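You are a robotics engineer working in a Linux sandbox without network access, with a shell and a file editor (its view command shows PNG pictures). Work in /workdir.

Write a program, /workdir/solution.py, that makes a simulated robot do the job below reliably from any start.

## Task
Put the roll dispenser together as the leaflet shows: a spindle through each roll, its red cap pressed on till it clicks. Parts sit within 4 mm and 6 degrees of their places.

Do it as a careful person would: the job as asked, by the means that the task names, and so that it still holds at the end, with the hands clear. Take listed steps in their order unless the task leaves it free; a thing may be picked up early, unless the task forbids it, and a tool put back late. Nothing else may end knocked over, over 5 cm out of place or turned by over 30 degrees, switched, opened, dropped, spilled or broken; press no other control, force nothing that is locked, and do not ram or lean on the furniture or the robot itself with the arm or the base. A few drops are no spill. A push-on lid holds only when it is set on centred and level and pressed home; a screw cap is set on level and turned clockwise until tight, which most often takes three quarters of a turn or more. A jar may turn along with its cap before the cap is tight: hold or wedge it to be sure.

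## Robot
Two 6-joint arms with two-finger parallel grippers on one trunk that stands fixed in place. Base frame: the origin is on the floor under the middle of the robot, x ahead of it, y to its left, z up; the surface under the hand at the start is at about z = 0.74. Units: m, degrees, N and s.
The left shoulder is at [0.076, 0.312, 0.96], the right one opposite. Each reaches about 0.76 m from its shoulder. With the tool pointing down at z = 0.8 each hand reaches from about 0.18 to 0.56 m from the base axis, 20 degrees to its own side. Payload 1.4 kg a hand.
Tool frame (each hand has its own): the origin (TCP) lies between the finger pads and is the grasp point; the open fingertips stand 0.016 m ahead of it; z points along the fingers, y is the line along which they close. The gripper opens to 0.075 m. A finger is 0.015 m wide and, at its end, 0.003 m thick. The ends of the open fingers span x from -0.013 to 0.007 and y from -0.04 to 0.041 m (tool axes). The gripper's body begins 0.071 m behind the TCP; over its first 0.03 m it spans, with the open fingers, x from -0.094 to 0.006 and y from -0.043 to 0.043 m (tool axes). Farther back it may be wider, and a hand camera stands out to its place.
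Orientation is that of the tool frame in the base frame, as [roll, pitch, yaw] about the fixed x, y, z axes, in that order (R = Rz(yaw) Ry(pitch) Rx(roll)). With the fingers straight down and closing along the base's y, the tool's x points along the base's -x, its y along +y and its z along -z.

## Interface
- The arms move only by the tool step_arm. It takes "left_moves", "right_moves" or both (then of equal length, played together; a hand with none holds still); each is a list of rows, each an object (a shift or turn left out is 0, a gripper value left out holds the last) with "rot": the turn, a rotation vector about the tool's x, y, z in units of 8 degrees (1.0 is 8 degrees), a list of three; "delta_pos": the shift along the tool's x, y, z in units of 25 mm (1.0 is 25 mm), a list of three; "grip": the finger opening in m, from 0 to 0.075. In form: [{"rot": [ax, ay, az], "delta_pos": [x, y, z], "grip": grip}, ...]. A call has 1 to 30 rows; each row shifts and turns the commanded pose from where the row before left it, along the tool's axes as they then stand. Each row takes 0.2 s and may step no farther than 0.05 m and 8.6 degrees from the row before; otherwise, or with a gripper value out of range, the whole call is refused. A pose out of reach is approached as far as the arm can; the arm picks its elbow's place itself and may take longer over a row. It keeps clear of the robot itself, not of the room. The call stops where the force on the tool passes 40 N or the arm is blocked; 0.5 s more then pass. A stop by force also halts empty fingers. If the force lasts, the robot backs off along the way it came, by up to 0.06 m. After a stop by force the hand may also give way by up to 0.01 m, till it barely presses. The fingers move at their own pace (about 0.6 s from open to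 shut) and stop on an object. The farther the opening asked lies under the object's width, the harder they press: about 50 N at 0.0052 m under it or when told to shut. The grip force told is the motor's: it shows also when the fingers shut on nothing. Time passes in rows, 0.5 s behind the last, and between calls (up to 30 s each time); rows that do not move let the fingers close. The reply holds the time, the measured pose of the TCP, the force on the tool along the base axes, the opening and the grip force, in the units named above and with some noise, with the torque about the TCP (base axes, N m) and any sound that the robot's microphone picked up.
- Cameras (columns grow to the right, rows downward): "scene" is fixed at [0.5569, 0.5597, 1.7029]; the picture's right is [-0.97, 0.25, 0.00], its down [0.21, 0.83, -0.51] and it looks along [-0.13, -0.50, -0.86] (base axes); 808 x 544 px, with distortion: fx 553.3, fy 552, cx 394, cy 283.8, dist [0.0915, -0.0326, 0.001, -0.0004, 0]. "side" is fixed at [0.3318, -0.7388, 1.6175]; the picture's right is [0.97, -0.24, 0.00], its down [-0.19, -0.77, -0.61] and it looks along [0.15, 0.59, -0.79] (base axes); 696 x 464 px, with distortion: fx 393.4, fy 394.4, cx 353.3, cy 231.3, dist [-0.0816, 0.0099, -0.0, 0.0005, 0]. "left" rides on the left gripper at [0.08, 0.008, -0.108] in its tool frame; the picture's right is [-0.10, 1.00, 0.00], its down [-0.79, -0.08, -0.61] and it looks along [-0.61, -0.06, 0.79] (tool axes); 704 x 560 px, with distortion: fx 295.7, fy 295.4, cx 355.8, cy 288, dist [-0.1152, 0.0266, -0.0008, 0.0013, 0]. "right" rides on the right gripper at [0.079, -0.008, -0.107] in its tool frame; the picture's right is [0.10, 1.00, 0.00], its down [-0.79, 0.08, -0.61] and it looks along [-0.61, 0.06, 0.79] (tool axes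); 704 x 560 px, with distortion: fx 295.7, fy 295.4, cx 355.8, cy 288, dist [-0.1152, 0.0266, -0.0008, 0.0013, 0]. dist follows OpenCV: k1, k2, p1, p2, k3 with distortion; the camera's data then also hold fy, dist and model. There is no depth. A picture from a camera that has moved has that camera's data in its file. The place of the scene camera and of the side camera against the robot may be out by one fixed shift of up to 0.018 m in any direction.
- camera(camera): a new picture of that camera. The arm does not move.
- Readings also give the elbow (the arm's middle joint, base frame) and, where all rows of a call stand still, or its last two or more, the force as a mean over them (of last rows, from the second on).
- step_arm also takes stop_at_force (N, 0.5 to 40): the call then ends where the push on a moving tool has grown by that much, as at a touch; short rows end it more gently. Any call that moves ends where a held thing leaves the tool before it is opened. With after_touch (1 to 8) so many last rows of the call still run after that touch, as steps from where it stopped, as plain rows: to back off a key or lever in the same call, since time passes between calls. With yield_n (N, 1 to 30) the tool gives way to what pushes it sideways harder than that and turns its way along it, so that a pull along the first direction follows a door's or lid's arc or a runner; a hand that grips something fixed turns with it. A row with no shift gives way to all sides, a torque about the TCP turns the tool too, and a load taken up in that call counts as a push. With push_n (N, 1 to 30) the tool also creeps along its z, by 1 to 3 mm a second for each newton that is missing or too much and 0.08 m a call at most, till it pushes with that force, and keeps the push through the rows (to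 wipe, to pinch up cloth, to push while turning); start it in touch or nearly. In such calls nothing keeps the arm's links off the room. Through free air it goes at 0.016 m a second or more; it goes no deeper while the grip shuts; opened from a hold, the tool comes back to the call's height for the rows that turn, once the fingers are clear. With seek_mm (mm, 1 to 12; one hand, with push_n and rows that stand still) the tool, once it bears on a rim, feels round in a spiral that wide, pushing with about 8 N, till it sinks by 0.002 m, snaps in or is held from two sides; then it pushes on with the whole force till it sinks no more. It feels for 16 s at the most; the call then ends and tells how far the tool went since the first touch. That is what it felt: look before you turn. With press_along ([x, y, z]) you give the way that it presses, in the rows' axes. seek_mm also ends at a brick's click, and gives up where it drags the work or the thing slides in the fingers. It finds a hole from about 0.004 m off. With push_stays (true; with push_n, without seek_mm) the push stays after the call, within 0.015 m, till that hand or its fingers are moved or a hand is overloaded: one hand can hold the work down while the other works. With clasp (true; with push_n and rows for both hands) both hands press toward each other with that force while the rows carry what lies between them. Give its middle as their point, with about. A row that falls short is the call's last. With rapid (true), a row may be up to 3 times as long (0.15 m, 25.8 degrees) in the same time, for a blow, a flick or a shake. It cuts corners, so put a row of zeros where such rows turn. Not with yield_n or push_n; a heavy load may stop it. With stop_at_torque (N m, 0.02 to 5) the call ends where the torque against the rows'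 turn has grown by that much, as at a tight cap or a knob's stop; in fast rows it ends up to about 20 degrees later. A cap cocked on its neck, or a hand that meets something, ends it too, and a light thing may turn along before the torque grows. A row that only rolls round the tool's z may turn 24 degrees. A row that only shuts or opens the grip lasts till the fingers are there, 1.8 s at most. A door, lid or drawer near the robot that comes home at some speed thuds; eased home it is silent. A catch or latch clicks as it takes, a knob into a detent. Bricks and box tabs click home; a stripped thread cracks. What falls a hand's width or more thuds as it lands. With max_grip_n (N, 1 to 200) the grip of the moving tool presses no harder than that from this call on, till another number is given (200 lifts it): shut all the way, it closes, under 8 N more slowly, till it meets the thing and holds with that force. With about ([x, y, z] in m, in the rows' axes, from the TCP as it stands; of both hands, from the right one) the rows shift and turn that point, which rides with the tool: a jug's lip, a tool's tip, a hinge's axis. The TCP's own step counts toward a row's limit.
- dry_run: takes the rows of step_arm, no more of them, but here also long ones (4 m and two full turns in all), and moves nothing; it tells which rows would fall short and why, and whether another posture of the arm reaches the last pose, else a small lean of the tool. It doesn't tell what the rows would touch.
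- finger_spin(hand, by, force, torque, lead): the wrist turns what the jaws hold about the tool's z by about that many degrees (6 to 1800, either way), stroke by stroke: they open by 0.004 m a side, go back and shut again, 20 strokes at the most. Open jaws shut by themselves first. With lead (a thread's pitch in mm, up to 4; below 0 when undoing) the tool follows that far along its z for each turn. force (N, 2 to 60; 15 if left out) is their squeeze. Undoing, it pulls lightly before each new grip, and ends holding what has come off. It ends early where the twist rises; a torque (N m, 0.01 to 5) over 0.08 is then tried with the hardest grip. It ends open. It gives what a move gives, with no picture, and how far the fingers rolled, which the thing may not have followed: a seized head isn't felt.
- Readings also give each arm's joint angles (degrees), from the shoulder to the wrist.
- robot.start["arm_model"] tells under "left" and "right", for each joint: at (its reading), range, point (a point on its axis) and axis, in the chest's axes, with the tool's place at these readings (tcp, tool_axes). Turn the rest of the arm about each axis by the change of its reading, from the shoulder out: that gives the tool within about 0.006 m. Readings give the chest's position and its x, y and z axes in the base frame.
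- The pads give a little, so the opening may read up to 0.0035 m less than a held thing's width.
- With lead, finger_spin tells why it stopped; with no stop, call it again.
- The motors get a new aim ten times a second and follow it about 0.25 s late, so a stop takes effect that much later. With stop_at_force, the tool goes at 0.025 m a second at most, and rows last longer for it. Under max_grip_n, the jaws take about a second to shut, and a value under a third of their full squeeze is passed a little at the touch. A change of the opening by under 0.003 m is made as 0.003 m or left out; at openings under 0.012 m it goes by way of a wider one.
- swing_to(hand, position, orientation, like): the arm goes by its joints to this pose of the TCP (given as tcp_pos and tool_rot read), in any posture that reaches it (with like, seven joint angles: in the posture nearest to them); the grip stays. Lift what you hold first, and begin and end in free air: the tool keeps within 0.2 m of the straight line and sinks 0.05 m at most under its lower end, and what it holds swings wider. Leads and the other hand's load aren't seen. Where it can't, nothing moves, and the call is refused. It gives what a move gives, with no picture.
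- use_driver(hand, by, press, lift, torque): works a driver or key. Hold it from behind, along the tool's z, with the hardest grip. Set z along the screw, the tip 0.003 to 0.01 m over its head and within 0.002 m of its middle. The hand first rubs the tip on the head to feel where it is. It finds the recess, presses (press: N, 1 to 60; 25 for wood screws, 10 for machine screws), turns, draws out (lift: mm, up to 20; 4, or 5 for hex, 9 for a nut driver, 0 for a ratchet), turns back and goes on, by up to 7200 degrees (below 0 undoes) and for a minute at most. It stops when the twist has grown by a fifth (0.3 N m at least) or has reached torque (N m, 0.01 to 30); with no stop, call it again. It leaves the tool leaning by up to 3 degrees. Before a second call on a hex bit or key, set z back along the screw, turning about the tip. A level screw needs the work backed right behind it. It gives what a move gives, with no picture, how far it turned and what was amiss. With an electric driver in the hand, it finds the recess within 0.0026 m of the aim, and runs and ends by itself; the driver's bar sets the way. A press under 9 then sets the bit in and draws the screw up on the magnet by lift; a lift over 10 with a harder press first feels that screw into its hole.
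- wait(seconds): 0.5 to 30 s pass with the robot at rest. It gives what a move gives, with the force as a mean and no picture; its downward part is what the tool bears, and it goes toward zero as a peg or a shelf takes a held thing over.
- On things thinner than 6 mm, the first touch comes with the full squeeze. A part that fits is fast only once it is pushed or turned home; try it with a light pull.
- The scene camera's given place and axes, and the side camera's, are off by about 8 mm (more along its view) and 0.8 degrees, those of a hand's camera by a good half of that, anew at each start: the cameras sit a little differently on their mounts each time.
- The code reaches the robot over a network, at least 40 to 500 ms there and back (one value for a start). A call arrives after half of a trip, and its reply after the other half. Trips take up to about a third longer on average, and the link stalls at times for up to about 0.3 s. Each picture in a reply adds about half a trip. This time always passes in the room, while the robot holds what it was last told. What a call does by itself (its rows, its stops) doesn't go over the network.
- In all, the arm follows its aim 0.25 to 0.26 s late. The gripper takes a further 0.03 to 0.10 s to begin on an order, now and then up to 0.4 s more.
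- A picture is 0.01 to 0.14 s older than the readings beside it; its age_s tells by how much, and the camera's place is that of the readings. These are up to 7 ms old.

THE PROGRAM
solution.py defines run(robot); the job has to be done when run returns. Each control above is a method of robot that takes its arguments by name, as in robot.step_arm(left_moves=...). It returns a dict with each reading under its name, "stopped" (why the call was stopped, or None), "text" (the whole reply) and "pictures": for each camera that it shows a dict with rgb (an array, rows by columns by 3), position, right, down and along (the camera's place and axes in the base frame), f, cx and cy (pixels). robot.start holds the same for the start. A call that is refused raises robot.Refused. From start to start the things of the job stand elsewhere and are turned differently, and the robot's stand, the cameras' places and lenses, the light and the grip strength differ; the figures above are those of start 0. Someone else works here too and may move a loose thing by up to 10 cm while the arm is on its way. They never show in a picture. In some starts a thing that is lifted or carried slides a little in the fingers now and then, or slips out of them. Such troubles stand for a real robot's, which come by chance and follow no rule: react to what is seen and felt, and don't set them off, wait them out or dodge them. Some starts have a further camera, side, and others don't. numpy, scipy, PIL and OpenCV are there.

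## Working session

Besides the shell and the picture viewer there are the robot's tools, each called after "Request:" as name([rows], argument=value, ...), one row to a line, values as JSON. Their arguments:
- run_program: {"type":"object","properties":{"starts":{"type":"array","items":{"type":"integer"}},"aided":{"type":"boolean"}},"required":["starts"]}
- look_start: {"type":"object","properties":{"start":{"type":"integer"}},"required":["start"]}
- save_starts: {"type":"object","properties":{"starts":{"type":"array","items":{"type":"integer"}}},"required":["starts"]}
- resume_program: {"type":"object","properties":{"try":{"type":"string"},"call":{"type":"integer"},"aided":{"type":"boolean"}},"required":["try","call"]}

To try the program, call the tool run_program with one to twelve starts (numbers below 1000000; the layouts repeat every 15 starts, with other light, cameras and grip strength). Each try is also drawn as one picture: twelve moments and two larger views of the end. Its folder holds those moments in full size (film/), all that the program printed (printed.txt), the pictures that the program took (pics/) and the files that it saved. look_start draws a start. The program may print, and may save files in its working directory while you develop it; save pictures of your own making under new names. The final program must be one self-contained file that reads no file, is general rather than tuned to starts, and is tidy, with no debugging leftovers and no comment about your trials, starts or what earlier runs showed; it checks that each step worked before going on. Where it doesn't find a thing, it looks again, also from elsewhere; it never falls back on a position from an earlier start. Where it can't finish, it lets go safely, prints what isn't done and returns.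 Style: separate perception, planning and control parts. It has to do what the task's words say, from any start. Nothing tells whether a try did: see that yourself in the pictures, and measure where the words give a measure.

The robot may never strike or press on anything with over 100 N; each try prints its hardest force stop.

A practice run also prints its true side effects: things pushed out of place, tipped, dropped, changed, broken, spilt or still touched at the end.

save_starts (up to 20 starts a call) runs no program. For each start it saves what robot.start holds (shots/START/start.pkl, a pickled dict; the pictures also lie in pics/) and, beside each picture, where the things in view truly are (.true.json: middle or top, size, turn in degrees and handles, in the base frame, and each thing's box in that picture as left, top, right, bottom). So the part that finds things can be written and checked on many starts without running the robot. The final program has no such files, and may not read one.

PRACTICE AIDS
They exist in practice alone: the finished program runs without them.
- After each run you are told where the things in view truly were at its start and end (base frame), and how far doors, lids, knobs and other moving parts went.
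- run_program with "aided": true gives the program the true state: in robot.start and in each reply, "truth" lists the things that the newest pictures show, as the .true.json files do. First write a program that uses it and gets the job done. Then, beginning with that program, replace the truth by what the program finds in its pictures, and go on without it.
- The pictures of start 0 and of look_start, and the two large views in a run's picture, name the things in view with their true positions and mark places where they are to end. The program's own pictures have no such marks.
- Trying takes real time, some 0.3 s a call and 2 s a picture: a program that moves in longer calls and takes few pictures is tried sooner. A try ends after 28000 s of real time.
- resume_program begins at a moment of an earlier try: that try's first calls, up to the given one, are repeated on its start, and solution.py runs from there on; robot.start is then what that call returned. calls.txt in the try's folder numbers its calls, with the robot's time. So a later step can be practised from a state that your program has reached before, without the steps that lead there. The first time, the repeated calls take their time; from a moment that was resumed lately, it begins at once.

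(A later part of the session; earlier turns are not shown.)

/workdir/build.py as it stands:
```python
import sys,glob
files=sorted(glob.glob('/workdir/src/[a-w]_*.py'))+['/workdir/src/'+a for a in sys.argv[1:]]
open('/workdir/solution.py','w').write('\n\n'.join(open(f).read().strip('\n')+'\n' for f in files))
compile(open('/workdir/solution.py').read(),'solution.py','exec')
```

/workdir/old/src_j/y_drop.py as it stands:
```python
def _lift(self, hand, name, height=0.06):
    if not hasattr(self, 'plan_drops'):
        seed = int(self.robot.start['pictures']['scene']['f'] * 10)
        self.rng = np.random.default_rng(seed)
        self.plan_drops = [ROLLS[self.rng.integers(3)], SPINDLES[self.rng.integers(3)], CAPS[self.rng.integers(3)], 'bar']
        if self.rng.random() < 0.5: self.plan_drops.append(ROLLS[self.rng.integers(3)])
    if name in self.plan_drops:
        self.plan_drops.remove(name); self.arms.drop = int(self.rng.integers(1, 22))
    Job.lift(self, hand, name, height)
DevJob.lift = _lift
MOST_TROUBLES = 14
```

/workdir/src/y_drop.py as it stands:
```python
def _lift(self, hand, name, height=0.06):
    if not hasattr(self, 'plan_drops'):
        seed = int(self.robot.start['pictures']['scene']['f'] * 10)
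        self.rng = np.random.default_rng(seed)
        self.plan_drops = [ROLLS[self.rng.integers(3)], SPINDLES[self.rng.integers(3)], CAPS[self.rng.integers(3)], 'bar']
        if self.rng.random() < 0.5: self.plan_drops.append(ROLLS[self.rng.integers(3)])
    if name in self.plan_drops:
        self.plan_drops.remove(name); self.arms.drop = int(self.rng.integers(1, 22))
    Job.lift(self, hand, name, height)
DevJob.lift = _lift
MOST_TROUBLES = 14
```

```bash
cd /workdir && rm -rf old/src_k && cp -r src old/src_k && python3 build.py x_dev.py y_drop.py && df -h /workdir | tail -1 && du -sh runs
```

```text
/dev/vda        252G  7.1G   75G   9% /
5.2G	runs
```

Request:
run_program(starts=[72,75,78,86], aided=true)

```text
start 72: the program ran to its end; ended at 302 s after 108 calls; force stops 0; side effects: none; picture: runs/019_start72/film.png
truly, at the start (base frame, m): dispenser frame middle [0.576, 0.028, 0.769], turned -95.0 degrees; baking paper refill middle [0.384, 0.378, 0.762], turned 0.0 degrees; cling film refill middle [0.682, 0.309, 0.762], turned 104.0 degrees; food bag refill middle [0.378, 0.253, 0.762], turned -143.0 degrees; spindle middle [0.447, -0.279, 0.761], turned 17.0 degrees; spindle middle [0.504, -0.261, 0.761], turned 17.0 degrees; spindle middle [0.562, -0.243, 0.761], turned 17.0 degrees; guide bar middle [0.5, -0.525, 0.751], turned 24.0 degrees; end cap middle [0.404, 0.445, 0.754], turned -14.0 degrees; end cap middle [0.564, 0.512, 0.754], turned 15.0 degrees; end cap middle [0.528, 0.459, 0.754], turned 32.0 degrees; spindle rest middle [0.501, -0.251, 0.752], turned -73.0 degrees
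truly, at the end (base frame, m): dispenser frame middle [0.464, 0.087, 0.769], turned -70.0 degrees; baking paper refill middle [0.384, 0.378, 0.762], turned 0.0 degrees; cling film refill middle [0.877, 0.36, 0.762], turned 104.0 degrees; food bag refill middle [0.535, 0.115, 0.776], turned 110.0 degrees; spindle middle [0.447, -0.279, 0.761], turned 17.0 degrees; spindle middle [0.504, -0.261, 0.761], turned 17.0 degrees; spindle middle [0.562, -0.243, 0.761], turned 17.0 degrees; guide bar middle [0.5, -0.525, 0.751], turned 24.0 degrees; end cap middle [0.404, 0.445, 0.754], turned -14.0 degrees; end cap middle [0.564, 0.512, 0.754], turned 15.0 degrees; end cap middle [0.528, 0.459, 0.754], turned 32.0 degrees; spindle rest middle [0.501, -0.251, 0.752], turned -73.0 degrees; foil sample middle [0.348, -0.749, 0.751], turned -2.0 degrees
Setback Trouble('the white roll is no longer in the left hand') call 54
Setback Trouble('the white roll is out of reach') call 63
Setback Trouble('the white roll is out of reach') call 72
Setback Trouble('the white roll is out of reach') call 79
Setback Trouble('the white roll is out of reach') call 87
Setback Trouble('the white roll is out of reach') call 96
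Not done: laying in the white roll, laying in the brown roll, fitting spindle 1, fitting spindle 2, fitting spindle 3, fitting cap 1, fitting cap 2, fitting cap 3, fitting the guide bar

start 75: the program ran to its end; ended at 921 s after 446 calls; force stops 0; side effects: none; picture: runs/019_start75/film.png
truly, at the start (base frame, m): dispenser frame middle [0.329, 0.037, 0.769], turned -177.0 degrees; baking paper refill middle [0.369, 0.314, 0.762], turned -93.0 degrees; cling film refill middle [0.723, 0.286, 0.762], turned 14.0 degrees; food bag refill middle [0.569, -0.042, 0.762], turned 27.0 degrees; spindle middle [0.414, -0.312, 0.761], turned 3.0 degrees; spindle middle [0.474, -0.309, 0.761], turned 3.0 degrees; spindle middle [0.534, -0.306, 0.761], turned 3.0 degrees; guide bar middle [0.509, -0.533, 0.751], turned 171.0 degrees; end cap middle [0.521, 0.275, 0.754], turned 19.0 degrees; end cap middle [0.437, 0.347, 0.754], turned -22.0 degrees; end cap middle [0.567, 0.385, 0.754], turned -16.0 degrees; spindle rest middle [0.473, -0.298, 0.752], turned -87.0 degrees; red label screen middle [0.457, 0.775, 0.746], turned -85.0 degrees
truly, at the end (base frame, m): dispenser frame middle [0.4, 0.036, 0.769], turned -84.0 degrees; baking paper refill middle [0.357, 0.033, 0.776], turned 95.0 degrees; cling film refill middle [0.416, 0.038, 0.776], turned -85.0 degrees; food bag refill middle [0.477, 0.043, 0.776], turned -84.0 degrees; spindle middle [0.357, 0.028, 0.776], turned 6.0 degrees; spindle middle [0.416, 0.034, 0.776], turned 6.0 degrees; spindle middle [0.476, 0.04, 0.776], turned 6.0 degrees; guide bar middle [0.311, 0.028, 0.765], turned -85.0 degrees; end cap middle [0.344, 0.159, 0.776], turned 6.0 degrees; end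 cap middle [0.403, 0.164, 0.776], turned 6.0 degrees; end cap middle [0.463, 0.17, 0.776], turned 6.0 degrees; spindle rest middle [0.474, -0.298, 0.752], turned -87.0 degrees; foil sample middle [0.298, -0.799, 0.751], turned -2.0 degrees
truly, parts that move: sample box inner wall turns from 90 (shut) to 0 (open) degrees: -0 at the start, -0 to -0 on the way, -0 at the end; sample box wall top turns from 90 (shut) to 0 (open) degrees: -0 at the start, -0 to -0 on the way, -0 at the end
Setback Trouble('the white roll is no longer in the left hand') call 94
Setback Trouble('the spindle 2 is no longer in the right hand') call 178
Setback Trouble('the cap 2 is no longer in the left hand') call 313
Setback Trouble('the bar is no longer in the right hand') call 406
The dispenser is put together.

start 78: the program ran to its end; ended at 1016 s after 276 calls; force stops 0; side effects: none; picture: runs/019_start78/film.png
truly, at the start (base frame, m): dispenser frame middle [0.506, 0.087, 0.769], turned -82.0 degrees; baking paper refill middle [0.491, 0.339, 0.762], turned -90.0 degrees; cling film refill middle [0.724, 0.385, 0.762], turned 4.0 degrees; food bag refill middle [0.351, 0.334, 0.762], turned 161.0 degrees; spindle middle [0.437, -0.209, 0.761], turned 2.0 degrees; spindle middle [0.497, -0.207, 0.761], turned 2.0 degrees; spindle middle [0.557, -0.205, 0.761], turned 2.0 degrees; guide bar middle [0.723, -0.259, 0.751], turned -79.0 degrees; end cap middle [0.44, 0.494, 0.754], turned -30.0 degrees; end cap middle [0.472, 0.552, 0.754], turned 35.0 degrees; end cap middle [0.603, 0.529, 0.754], turned -7.0 degrees; spindle rest middle [0.496, -0.196, 0.752], turned -88.0 degrees; foil sample middle [0.298, -0.699, 0.751], turned -2.0 degrees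; paper sample middle [0.473, -0.704, 0.751], turned 3.0 degrees
truly, at the end (base frame, m): dispenser frame middle [0.354, 0.125, 0.769], turned -82.0 degrees; baking paper refill middle [0.309, 0.119, 0.776], turned -81.0 degrees; cling film refill middle [0.369, 0.127, 0.776], turned -82.0 degrees; food bag refill middle [0.428, 0.136, 0.776], turned 98.0 degrees; spindle middle [0.438, -0.21, 0.761], turned 2.0 degrees; spindle middle [0.498, -0.207, 0.761], turned 2.0 degrees; spindle middle [0.011, -0.188, 0.057], turned -72.0 degrees; guide bar middle [0.723, -0.259, 0.751], turned -79.0 degrees; end cap middle [0.44, 0.494, 0.754], turned -30.0 degrees; end cap middle [0.472, 0.552, 0.754], turned 35.0 degrees; end cap middle [0.603, 0.529, 0.754], turned -7.0 degrees; foil sample middle [0.298, -0.699, 0.751], turned -2.0 degrees; spindle rest middle [0.497, -0.196, 0.752], turned -88.0 degrees; paper sample middle [0.473, -0.704, 0.751], turned 3.0 degrees
Setback Trouble('the brown roll is no longer in the left hand') call 79
Setback Trouble('the spindle 3 is no longer in the right hand') call 118
Setback Trouble('the spindle 3 is nowhere to be seen') call 144
Setback Trouble('the spindle 3 is nowhere to be seen') call 169
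Setback Trouble('the spindle 3 is nowhere to be seen') call 194
Setback Trouble('the spindle 3 is nowhere to be seen') call 219
Setback Trouble('the spindle 3 is nowhere to be seen') call 244
Setback Trouble('the spindle 3 is nowhere to be seen') call 269
Not done: finding the spindle 3, fitting spindle 1, fitting spindle 2, fitting spindle 3, fitting cap 1, fitting cap 2, fitting cap 3, fitting the guide bar

start 86: the program ran to its end; ended at 886 s after 461 calls; force stops 1, the hardest at 47 N; side effects: none; picture: runs/019_start86/film.png
truly, at the start (base frame, m): dispenser frame middle [0.528, -0.159, 0.769], turned -87.0 degrees; baking paper refill middle [0.482, 0.08, 0.762], turned -84.0 degrees; cling film refill middle [0.633, 0.162, 0.762], turned 90.0 degrees; food bag refill middle [0.335, -0.189, 0.762], turned 77.0 degrees; spindle middle [0.506, -0.433, 0.761], turned 3.0 degrees; spindle middle [0.566, -0.43, 0.761], turned 3.0 degrees; spindle middle [0.626, -0.427, 0.761], turned 3.0 degrees; guide bar middle [0.6, -0.674, 0.751], turned 161.0 degrees; end cap middle [0.375, 0.197, 0.754], turned -29.0 degrees; end cap middle [0.39, 0.294, 0.754], turned 37.0 degrees; end cap middle [0.384, 0.1, 0.754], turned 1.0 degrees; spindle rest middle [0.565, -0.419, 0.752], turned -87.0 degrees
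truly, at the end (base frame, m): dispenser frame middle [0.328, -0.196, 0.769], turned -100.0 degrees; baking paper refill middle [0.285, -0.19, 0.776], turned -100.0 degrees; cling film refill middle [0.343, -0.198, 0.776], turned 80.0 degrees; food bag refill middle [0.403, -0.211, 0.776], turned -100.0 degrees; spindle middle [0.402, -0.214, 0.776], turned -10.0 degrees; spindle middle [0.342, -0.203, 0.776], turned -10.0 degrees; spindle middle [0.284, -0.193, 0.776], turned -10.0 degrees; guide bar middle [0.24, -0.18, 0.765], turned -100.0 degrees; end cap middle [0.425, -0.085, 0.776], turned 170.0 degrees; end cap middle [0.307, -0.064, 0.776], turned -10.0 degrees; end cap middle [0.365, -0.074, 0.776], turned -10.0 degrees; red label screen middle [0.457, 0.625, 0.746], turned -85.0 degrees; spindle rest middle [0.565, -0.419, 0.752], turned -87.0 degrees; yellow label screen middle [0.542, 0.647, 0.746], turned -93.0 degrees
Setback Trouble('the white roll is no longer in the left hand') call 68
Setback Trouble('the white roll is no longer in the left hand') call 85
Setback Trouble('the spindle 1 is no longer in the right hand') call 158
Setback Trouble('the cap 3 is no longer in the left hand') call 352
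Setback Trouble('the bar is no longer in the right hand') call 423
The dispenser is put together.
```

```bash
cd /workdir && for s in 72 75 78 86; do echo "#### $s"; grep -n "====\|TROUBLE\|DROP" runs/019_start$s/trace.txt | cut -c1-120 | sed 's/after call//' | head -44; done
```

```text
#### 72
17:==== place_frame()  16 t43
18:==== place_frame()  16 t43
32:==== seat_roll(0,)  29 t76
50:==== seat_roll(1,)  46 t104
57:DROP white roll at [661. 298. 875.]
59:TROUBLE Trouble('the white roll is no longer in the left hand') ['attempt', 'method', 'seat_roll', 'line_up', 'go', '
65:==== look_for_fallen('white roll',)  59 t128
70:==== seat_roll(1,)  63 t144
71:TROUBLE Trouble('the white roll is out of reach') ['attempt', 'method', 'seat_roll', 'fetch', 'shift', 'hook']
77:==== look_for_fallen('white roll',)  68 t162
82:==== seat_roll(1,)  72 t178
83:TROUBLE Trouble('the white roll is out of reach') ['attempt', 'method', 'seat_roll', 'fetch', 'shift', 'hook']
91:==== seat_roll(1,)  79 t195
92:TROUBLE Trouble('the white roll is out of reach') ['attempt', 'method', 'seat_roll', 'fetch', 'shift', 'hook']
97:==== look_for_fallen('white roll',)  83 t214
102:==== seat_roll(1,)  87 t230
103:TROUBLE Trouble('the white roll is out of reach') ['attempt', 'method', 'seat_roll', 'fetch', 'shift', 'hook']
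109:==== look_for_fallen('white roll',)  92 t246
114:==== seat_roll(1,)  96 t261
115:TROUBLE Trouble('the white roll is out of reach') ['attempt', 'method', 'seat_roll', 'fetch', 'shift', 'hook']
121:==== look_for_fallen('white roll',)  101 t278
#### 75
17:==== place_frame()  16 t44
18:==== place_frame()  16 t44
32:==== place_frame()  29 t88
51:==== place_frame()  47 t128
66:==== seat_roll(0,)  61 t154
90:==== seat_roll(1,)  84 t199
99:DROP white roll at [500.  78. 859.]
101:TROUBLE Trouble('the white roll is no longer in the left hand') ['attempt', 'method', 'seat_roll', 'line_up', 'go', 
107:==== look_for_fallen('white roll',)  99 t230
112:==== seat_roll(1,)  103 t242
129:==== seat_roll(2,)  119 t279
147:==== fit_spindle()  136 t316
180:==== fit_spindle()  168 t376
189:DROP spindle 2 at [ 479. -308.  797.]
191:TROUBLE Trouble('the spindle 2 is no longer in the right hand') ['attempt', 'method', 'fit_spindle', 'fetch', '_lift
200:==== look_for_fallen('spindle 2',)  186 t409
205:==== fit_spindle()  190 t419
245:==== fit_spindle()  229 t501
282:==== fit_cap()  265 t564
318:==== fit_cap()  295 t617
335:DROP cap 2 at [459. 195. 776.]
337:TROUBLE Trouble('the cap 2 is no longer in the left hand') ['attempt', 'method', 'fit_cap', 'press_cap', 'settle_loa
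348:==== look_for_fallen('cap 2',)  323 t667
353:==== fit_cap()  327 t678
399:==== fit_cap()  365 t748
435:==== fit_bar()  395 t800
445:DROP bar at [ 505. -193.  841.]
447:TROUBLE Trouble('the bar is no longer in the right hand') ['attempt', 'method', 'fit_bar', 'line_up', 'go', 'travel'
453:==== look_for_fallen('bar',)  411 t831
458:==== fit_bar()  415 t844
482:==== inspect()  438 t898
#### 78
17:==== place_frame()  16 t41
18:==== place_frame()  16 t41
31:==== seat_roll(0,)  28 t71
48:==== seat_roll(1,)  44 t96
77:==== seat_roll(2,)  72 t148
83:DROP brown roll at [495. 335. 819.]
85:TROUBLE Trouble('the brown roll is no longer in the left hand') ['attempt', 'method', 'seat_roll', 'fetch', '_lift', 
91:==== look_for_fallen('brown roll',)  84 t169
96:==== seat_roll(2,)  88 t178
117:==== fit_spindle()  108 t211
126:DROP spindle 3 at [ 344. -142.  818.]
128:TROUBLE Trouble('the spindle 3 is no longer in the right hand') ['attempt', 'method', 'fit_spindle', 'aim_spindle', 
135:==== look_for_fallen('spindle 3',)  124 t239
156:TROUBLE Trouble('the spindle 3 is nowhere to be seen') ['attempt', 'find']
162:==== look_for_fallen('spindle 3',)  149 t377
183:TROUBLE Trouble('the spindle 3 is nowhere to be seen') ['attempt', 'find']
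189:==== look_for_fallen('spindle 3',)  174 t505
210:TROUBLE Trouble('the spindle 3 is nowhere to be seen') ['attempt', 'find']
216:==== look_for_fallen('spindle 3',)  199 t629
237:TROUBLE Trouble('the spindle 3 is nowhere to be seen') ['attempt', 'find']
243:==== look_for_fallen('spindle 3',)  224 t750
264:TROUBLE Trouble('the spindle 3 is nowhere to be seen') ['attempt', 'find']
270:==== look_for_fallen('spindle 3',)  249 t876
291:TROUBLE Trouble('the spindle 3 is nowhere to be seen') ['attempt', 'find']
#### 86
17:==== place_frame()  16 t42
18:==== place_frame()  16 t42
32:==== place_frame()  29 t79
46:==== seat_roll(0,)  42 t105
63:==== seat_roll(1,)  58 t133
72:DROP white roll at [615.  93. 823.]
74:TROUBLE Trouble('the white roll is no longer in the left hand') ['attempt', 'method', 'seat_roll', 'line_up', 'go', '
80:==== look_for_fallen('white roll',)  73 t161
85:==== seat_roll(1,)  77 t171
92:DROP white roll at [598.  61. 828.]
94:TROUBLE Trouble('the white roll is no longer in the left hand') ['attempt', 'method', 'seat_roll', 'line_up', 'go', '
100:==== look_for_fallen('white roll',)  90 t196
105:==== seat_roll(1,)  94 t208
125:==== adjust('white roll', 1)  113 t249
139:==== seat_roll(2,)  126 t272
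155:==== fit_spindle()  141 t295
171:DROP spindle 1 at [ 363. -465.  780.]
173:TROUBLE Trouble('the spindle 1 is no longer in the right hand') ['attempt', 'method', 'fit_spindle', 'enter', 'settl
182:==== look_for_fallen('spindle 1',)  166 t343
187:==== fit_spindle()  170 t358
220:==== fit_spindle()  202 t431
259:==== fit_spindle()  240 t483
286:==== fit_cap()  266 t526
320:==== fit_cap()  295 t574
357:==== adjust('green roll', 0)  325 t617
371:==== fit_cap()  338 t642
384:DROP cap 3 at [439. -28. 807.]
386:TROUBLE Trouble('the cap 3 is no longer in the left hand') ['attempt', 'method', 'fit_cap', 'press_cap', 'go', 'trav
397:==== look_for_fallen('cap 3',)  362 t685
402:==== fit_cap()  366 t697
453:==== fit_bar()  410 t778
465:DROP bar at [ 492. -599.  751.]
467:TROUBLE Trouble('the bar is no longer in the right hand') ['attempt', 'method', 'fit_bar', 'fetch', 'shift', 'lay_do
476:==== look_for_fallen('bar',)  431 t814
481:==== fit_bar()  435 t824
501:==== inspect()  454 t868
```

View /workdir/runs/019_start78/film.png

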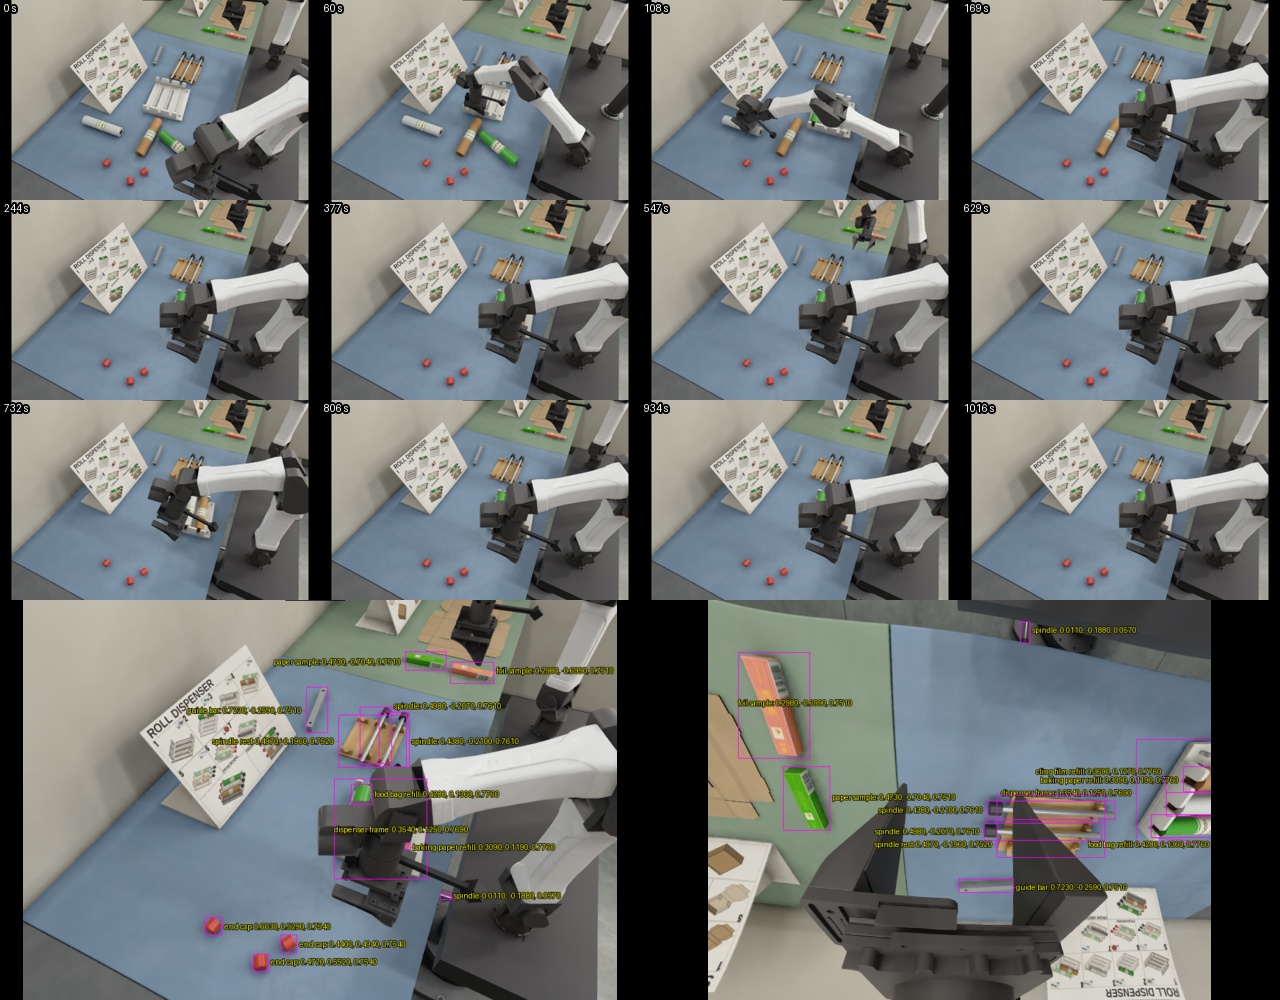

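```bash
cd /workdir && python3 build.py && wc solution.py && awk 'length>120{print FILENAME":"FNR": "length": "$0}' src/[a-w]_*.py | cut -c1-200; python3 - <<'EOF'
import ast,re,collections
src=open('/workdir/solution.py').read(); t=ast.parse(src)
names=collections.Counter(re.findall(r'[A-Za-z_]\w*',src))
for n in ast.walk(t):
    if isinstance(n,(ast.FunctionDef,ast.ClassDef)) and names[n.name]<2 and not n.name.startswith('__'): print('unused def',n.name)
    if isinstance(n,ast.Name) and isinstance(n.ctx,ast.Store) and names[n.id]<2: print('unused name',n.id)
    if isinstance(n,ast.FunctionDef):
        used={m.id for m in ast.walk(n) if isinstance(m,ast.Name) and isinstance(m.ctx,ast.Load)}
        for a in n.args.args:
            if a.arg not in used and a.arg!='self': print('unused arg',n.name,a.arg)
        for m in ast.walk(n):
            if isinstance(m,ast.Name) and isinstance(m.ctx,ast.Store) and m.id not in used and m.id!='_': print('unused local',n.name,m.id)
EOF
```

```text
  2880  17614 148468 solution.py
src/d_belief.py:98: 125:             return grip_play(self.local[name], *(((7, 0.5, 5), (1.5, 7, 1)) if wide else ((0.4, 0.1, 0.4), (0.1, 0.4, 0.1))))
src/d_belief.py:120: 121:                 if norm(self.local[name][1:3, 3] - (CRADLES[cradle], AXIS_HEIGHT)) < (0.006 if name in ROLLS else 0.025):
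src/e_view.py:172: 121:         score *= np.exp(-(offsets / reach) ** 2) * ((middle >= slope[:, 2:]) & (middle > slope[:, :-2]) & (middle > 1.8))
src/e_view.py:175: 123:         return offsets[best] + 0.25 * (a - c) / np.minimum(a - 2 * b + c, -1e-6), (score.max(1) > 0) * np.minimum(b / 6, 1)
src/f_eyes.py:67: 130:             if len(chosen) < count and all(norm(self.GRID[spot] - p) > np.clip(0.4 * size.min(), 0.025, 0.05) for p, _ in chosen):
src/f_eyes.py:87: 131:         self.edges = np.array([cv2.GaussianBlur(cv2.dilate(layer / (layer + 2), np.ones((3, 3))), (0, 0), 1.5) for layer in clear])
src/f_eyes.py:107: 127:             if len(chosen) < count and all(norm(apply(T, ENDS) - apply(other, ENDS), axis=1).max() > 0.03 for other in chosen):
src/f_eyes.py:112: 122:         """Whether enough of the edges of the thing at this pose, in the camera's frame, are not those of known things."""
src/f_eyes.py:208: 133:         return Fitter(view, shape or belief.shapes[thing], [(belief.shapes[name], to_camera @ belief.pose(name)) for name in others])
src/f_eyes.py:222: 123:         due = [thing for thing in things if thing != 'rest' and (thing in wanted or self.should_show(thing, view, camera))]
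src/f_eyes.py:231: 127:             if thing not in seen and belief.knows(thing) and (seen or thing in LANDMARKS or self.doubt(thing, camera) < 0.012):
src/f_eyes.py:241: 121:         belief.loosen(*((f'joints {name}', np.eye(6) * (1.2 * DEG) ** 2) if name in HANDS else (camera, spread(6, 0.6))))
src/f_eyes.py:242: 134:         first, *others = [thing for thing in belief.known() if thing not in ('leaflet', 'rest') and belief.parent[thing] not in HANDS]
src/f_eyes.py:243: 126:         scene = Assembly(belief.shapes[first], [(belief.shapes[thing], belief.relative(thing, first)[0]) for thing in others])
src/f_eyes.py:265: 123:         fitter = self.fitter(thing, view, camera, self.whole_shape(thing) if may_have_moved and thing == 'frame' else None)
src/f_eyes.py:351: 124:                     on_end = [pose((*place[:2, 3], TABLE + CAP_HALF), UPRIGHT)] * (thing in CAPS and thing in belief.fallen)
src/f_eyes.py:352: 123:                     yield [nudged(place, np.r_[0, 0, 0, EZ * quarter * np.pi / 2]) for quarter in range(quarters)] + on_end
src/f_eyes.py:381: 121:             if self.believable(sighting, True) and sighting.matched > least and sighting.matched * sighting.share > 0.42:
src/f_eyes.py:383: 129:                 return (sighting, T) if whole and not self.is_taken(thing, seen, T[2, 3] < stance(thing)[2, 3] + 0.005) else None
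src/f_eyes.py:441: 127:         others = [name for name in belief.known() if thing not in (name, belief.parent[name]) and (on_table or name != 'rest')]
src/g_plan.py:52: 121:                 np.minimum.at(gaps, which, shape.distance(apply(back, world[which, :, point])) - margins[point] - margin)
src/g_plan.py:106: 121:     turns = (np.array([facing(ray) for ray in rays])[:, None, None] @ rolls[:, None] @ aims).reshape(len(rays), -1, 3, 3)
src/g_plan.py:242: 122:     costs = np.array(costs)[table[:, 0].astype(int)] + 2 * (table[:, 1] / max(most_lean, 1)) ** 2 + (table[:, 2] / 4) ** 2
src/h_work.py:59: 123:     opening = 0.053 if name in ROLLS and (belief.parent[name] == 'frame' or name in belief.fallen) else HOLDS[name].opening
src/h_work.py:75: 129: Lane = namedtuple('Lane', 'home past_far_slot in_far_slot before_far_slot deep midway entered at_core sunk in_slot start raised')
src/h_work.py:91: 124:     places = [belief.pose('frame') @ on_axis(cradle, x, up) for x, up in ((CAP_HOME, 0), (CAP_START, 0), (CAP_START, 0.03))]
src/h_work.py:135: 122:     points = np.vstack([apply(belief.pose(name), thing_skin(belief.shapes[name])) for name in names] + [np.zeros((1, 3))])
src/h_work.py:156: 125:     corners = np.swapaxes(sites[..., :3, :3] @ lattice((-0.113, 0.113), (-0.104, 0.104), [0]).T + sites[..., :3, 3:], -1, -2)
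src/h_work.py:186: 131:     return rooms_along(belief, hands, sites[:, None, None] @ rows, usual_grasps(grasps), LEANS if name in SPINDLES + CAPS else [0])
src/h_work.py:272: 124:     others = ground_plan(belief, [other for other in belief.known() if other != name and belief.parent[other] not in HANDS])
src/i_arms.py:60: 128:         way += [lead_for(self.push[hand], q) for q in way] + np.outer(np.linspace(1, 1 - ease, len(way)), self.spare_lead(hand))
src/i_arms.py:65: 130:         shares = np.maximum(norm(twists[:, :3], axis=1) / (speed * self.ROW_TIME), turns / (self.ROW_TURN * min(1, speed / 0.15)))
src/i_arms.py:86: 128:             stopped, short = self.reply['stopped'], [hand for hand in aims if f'{hand} hand out of reach' in self.reply['text']]
src/i_arms.py:160: 128:         return self.play({hand: list(np.linspace(self.aim[hand], goals[hand], count + 1)[1:]) for hand in goals}, rapid=sharply)
src/j_hands.py:5: 122: SURVEY = [(hand, pose((x, y * SIDE[hand], z), tool_turn(azimuth * SIDE[hand] * DEG, lean * DEG, spin * SIDE[hand] * DEG)))
src/j_hands.py:108: 121:         """Returns whether it saw the thing; a part on the frame counts as there till a picture shows its place empty."""
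src/j_hands.py:171: 138:             return kept or choose_grasp(belief, hands, grasps, stations) or leeway and choose_grasp(belief, hands, grasps, stations, True)
src/j_hands.py:212: 122:         """Moves a thing to a free spot that is clear of the frame's work at the sites, where it is to lie on its side."""
src/k_job.py:30: 124:             steps += [self.adjustment(part, cradle) for part in self.off_place(cradle, 2.5 * MM) if self.adjusted[part] < 3]
src/k_job.py:35: 122:         return steps + [self.adjustment(part, cradle) for cradle in range(3) for part in self.off_place(cradle, 3.2 * MM)]
src/k_job.py:148: 125:             belief.loosen(load, grip_play(belief.local[load], np.array([1, 0.1, 0.5]) * sag, np.array([0.1, 1, 0.25]) * sag))
src/k_job.py:275: 121:             blocking = [name for name in loose_things(belief) + belief.children('rest') if in_lanes(belief, frame, name)]
src/k_job.py:324: 127:         targets = apply(belief.pose('frame'), [*apply(lane.raised, SPINDLE_ENDS), *lattice((0, WALL), CRADLES, [AXIS_HEIGHT])])
src/k_job.py:325: 130:         tools = [self.tool_at('right', place) for place in (lane.home, lane.before_far_slot, lane.deep, lane.midway, lane.raised)]
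src/k_job.py:391: 137:             return choose_grasp(belief, ['right'], KNOB_GRASPS, stations) or choose_grasp(belief, ['right'], KNOB_GRASPS, stations, True)
unused local take arms
unused arg plan last
```

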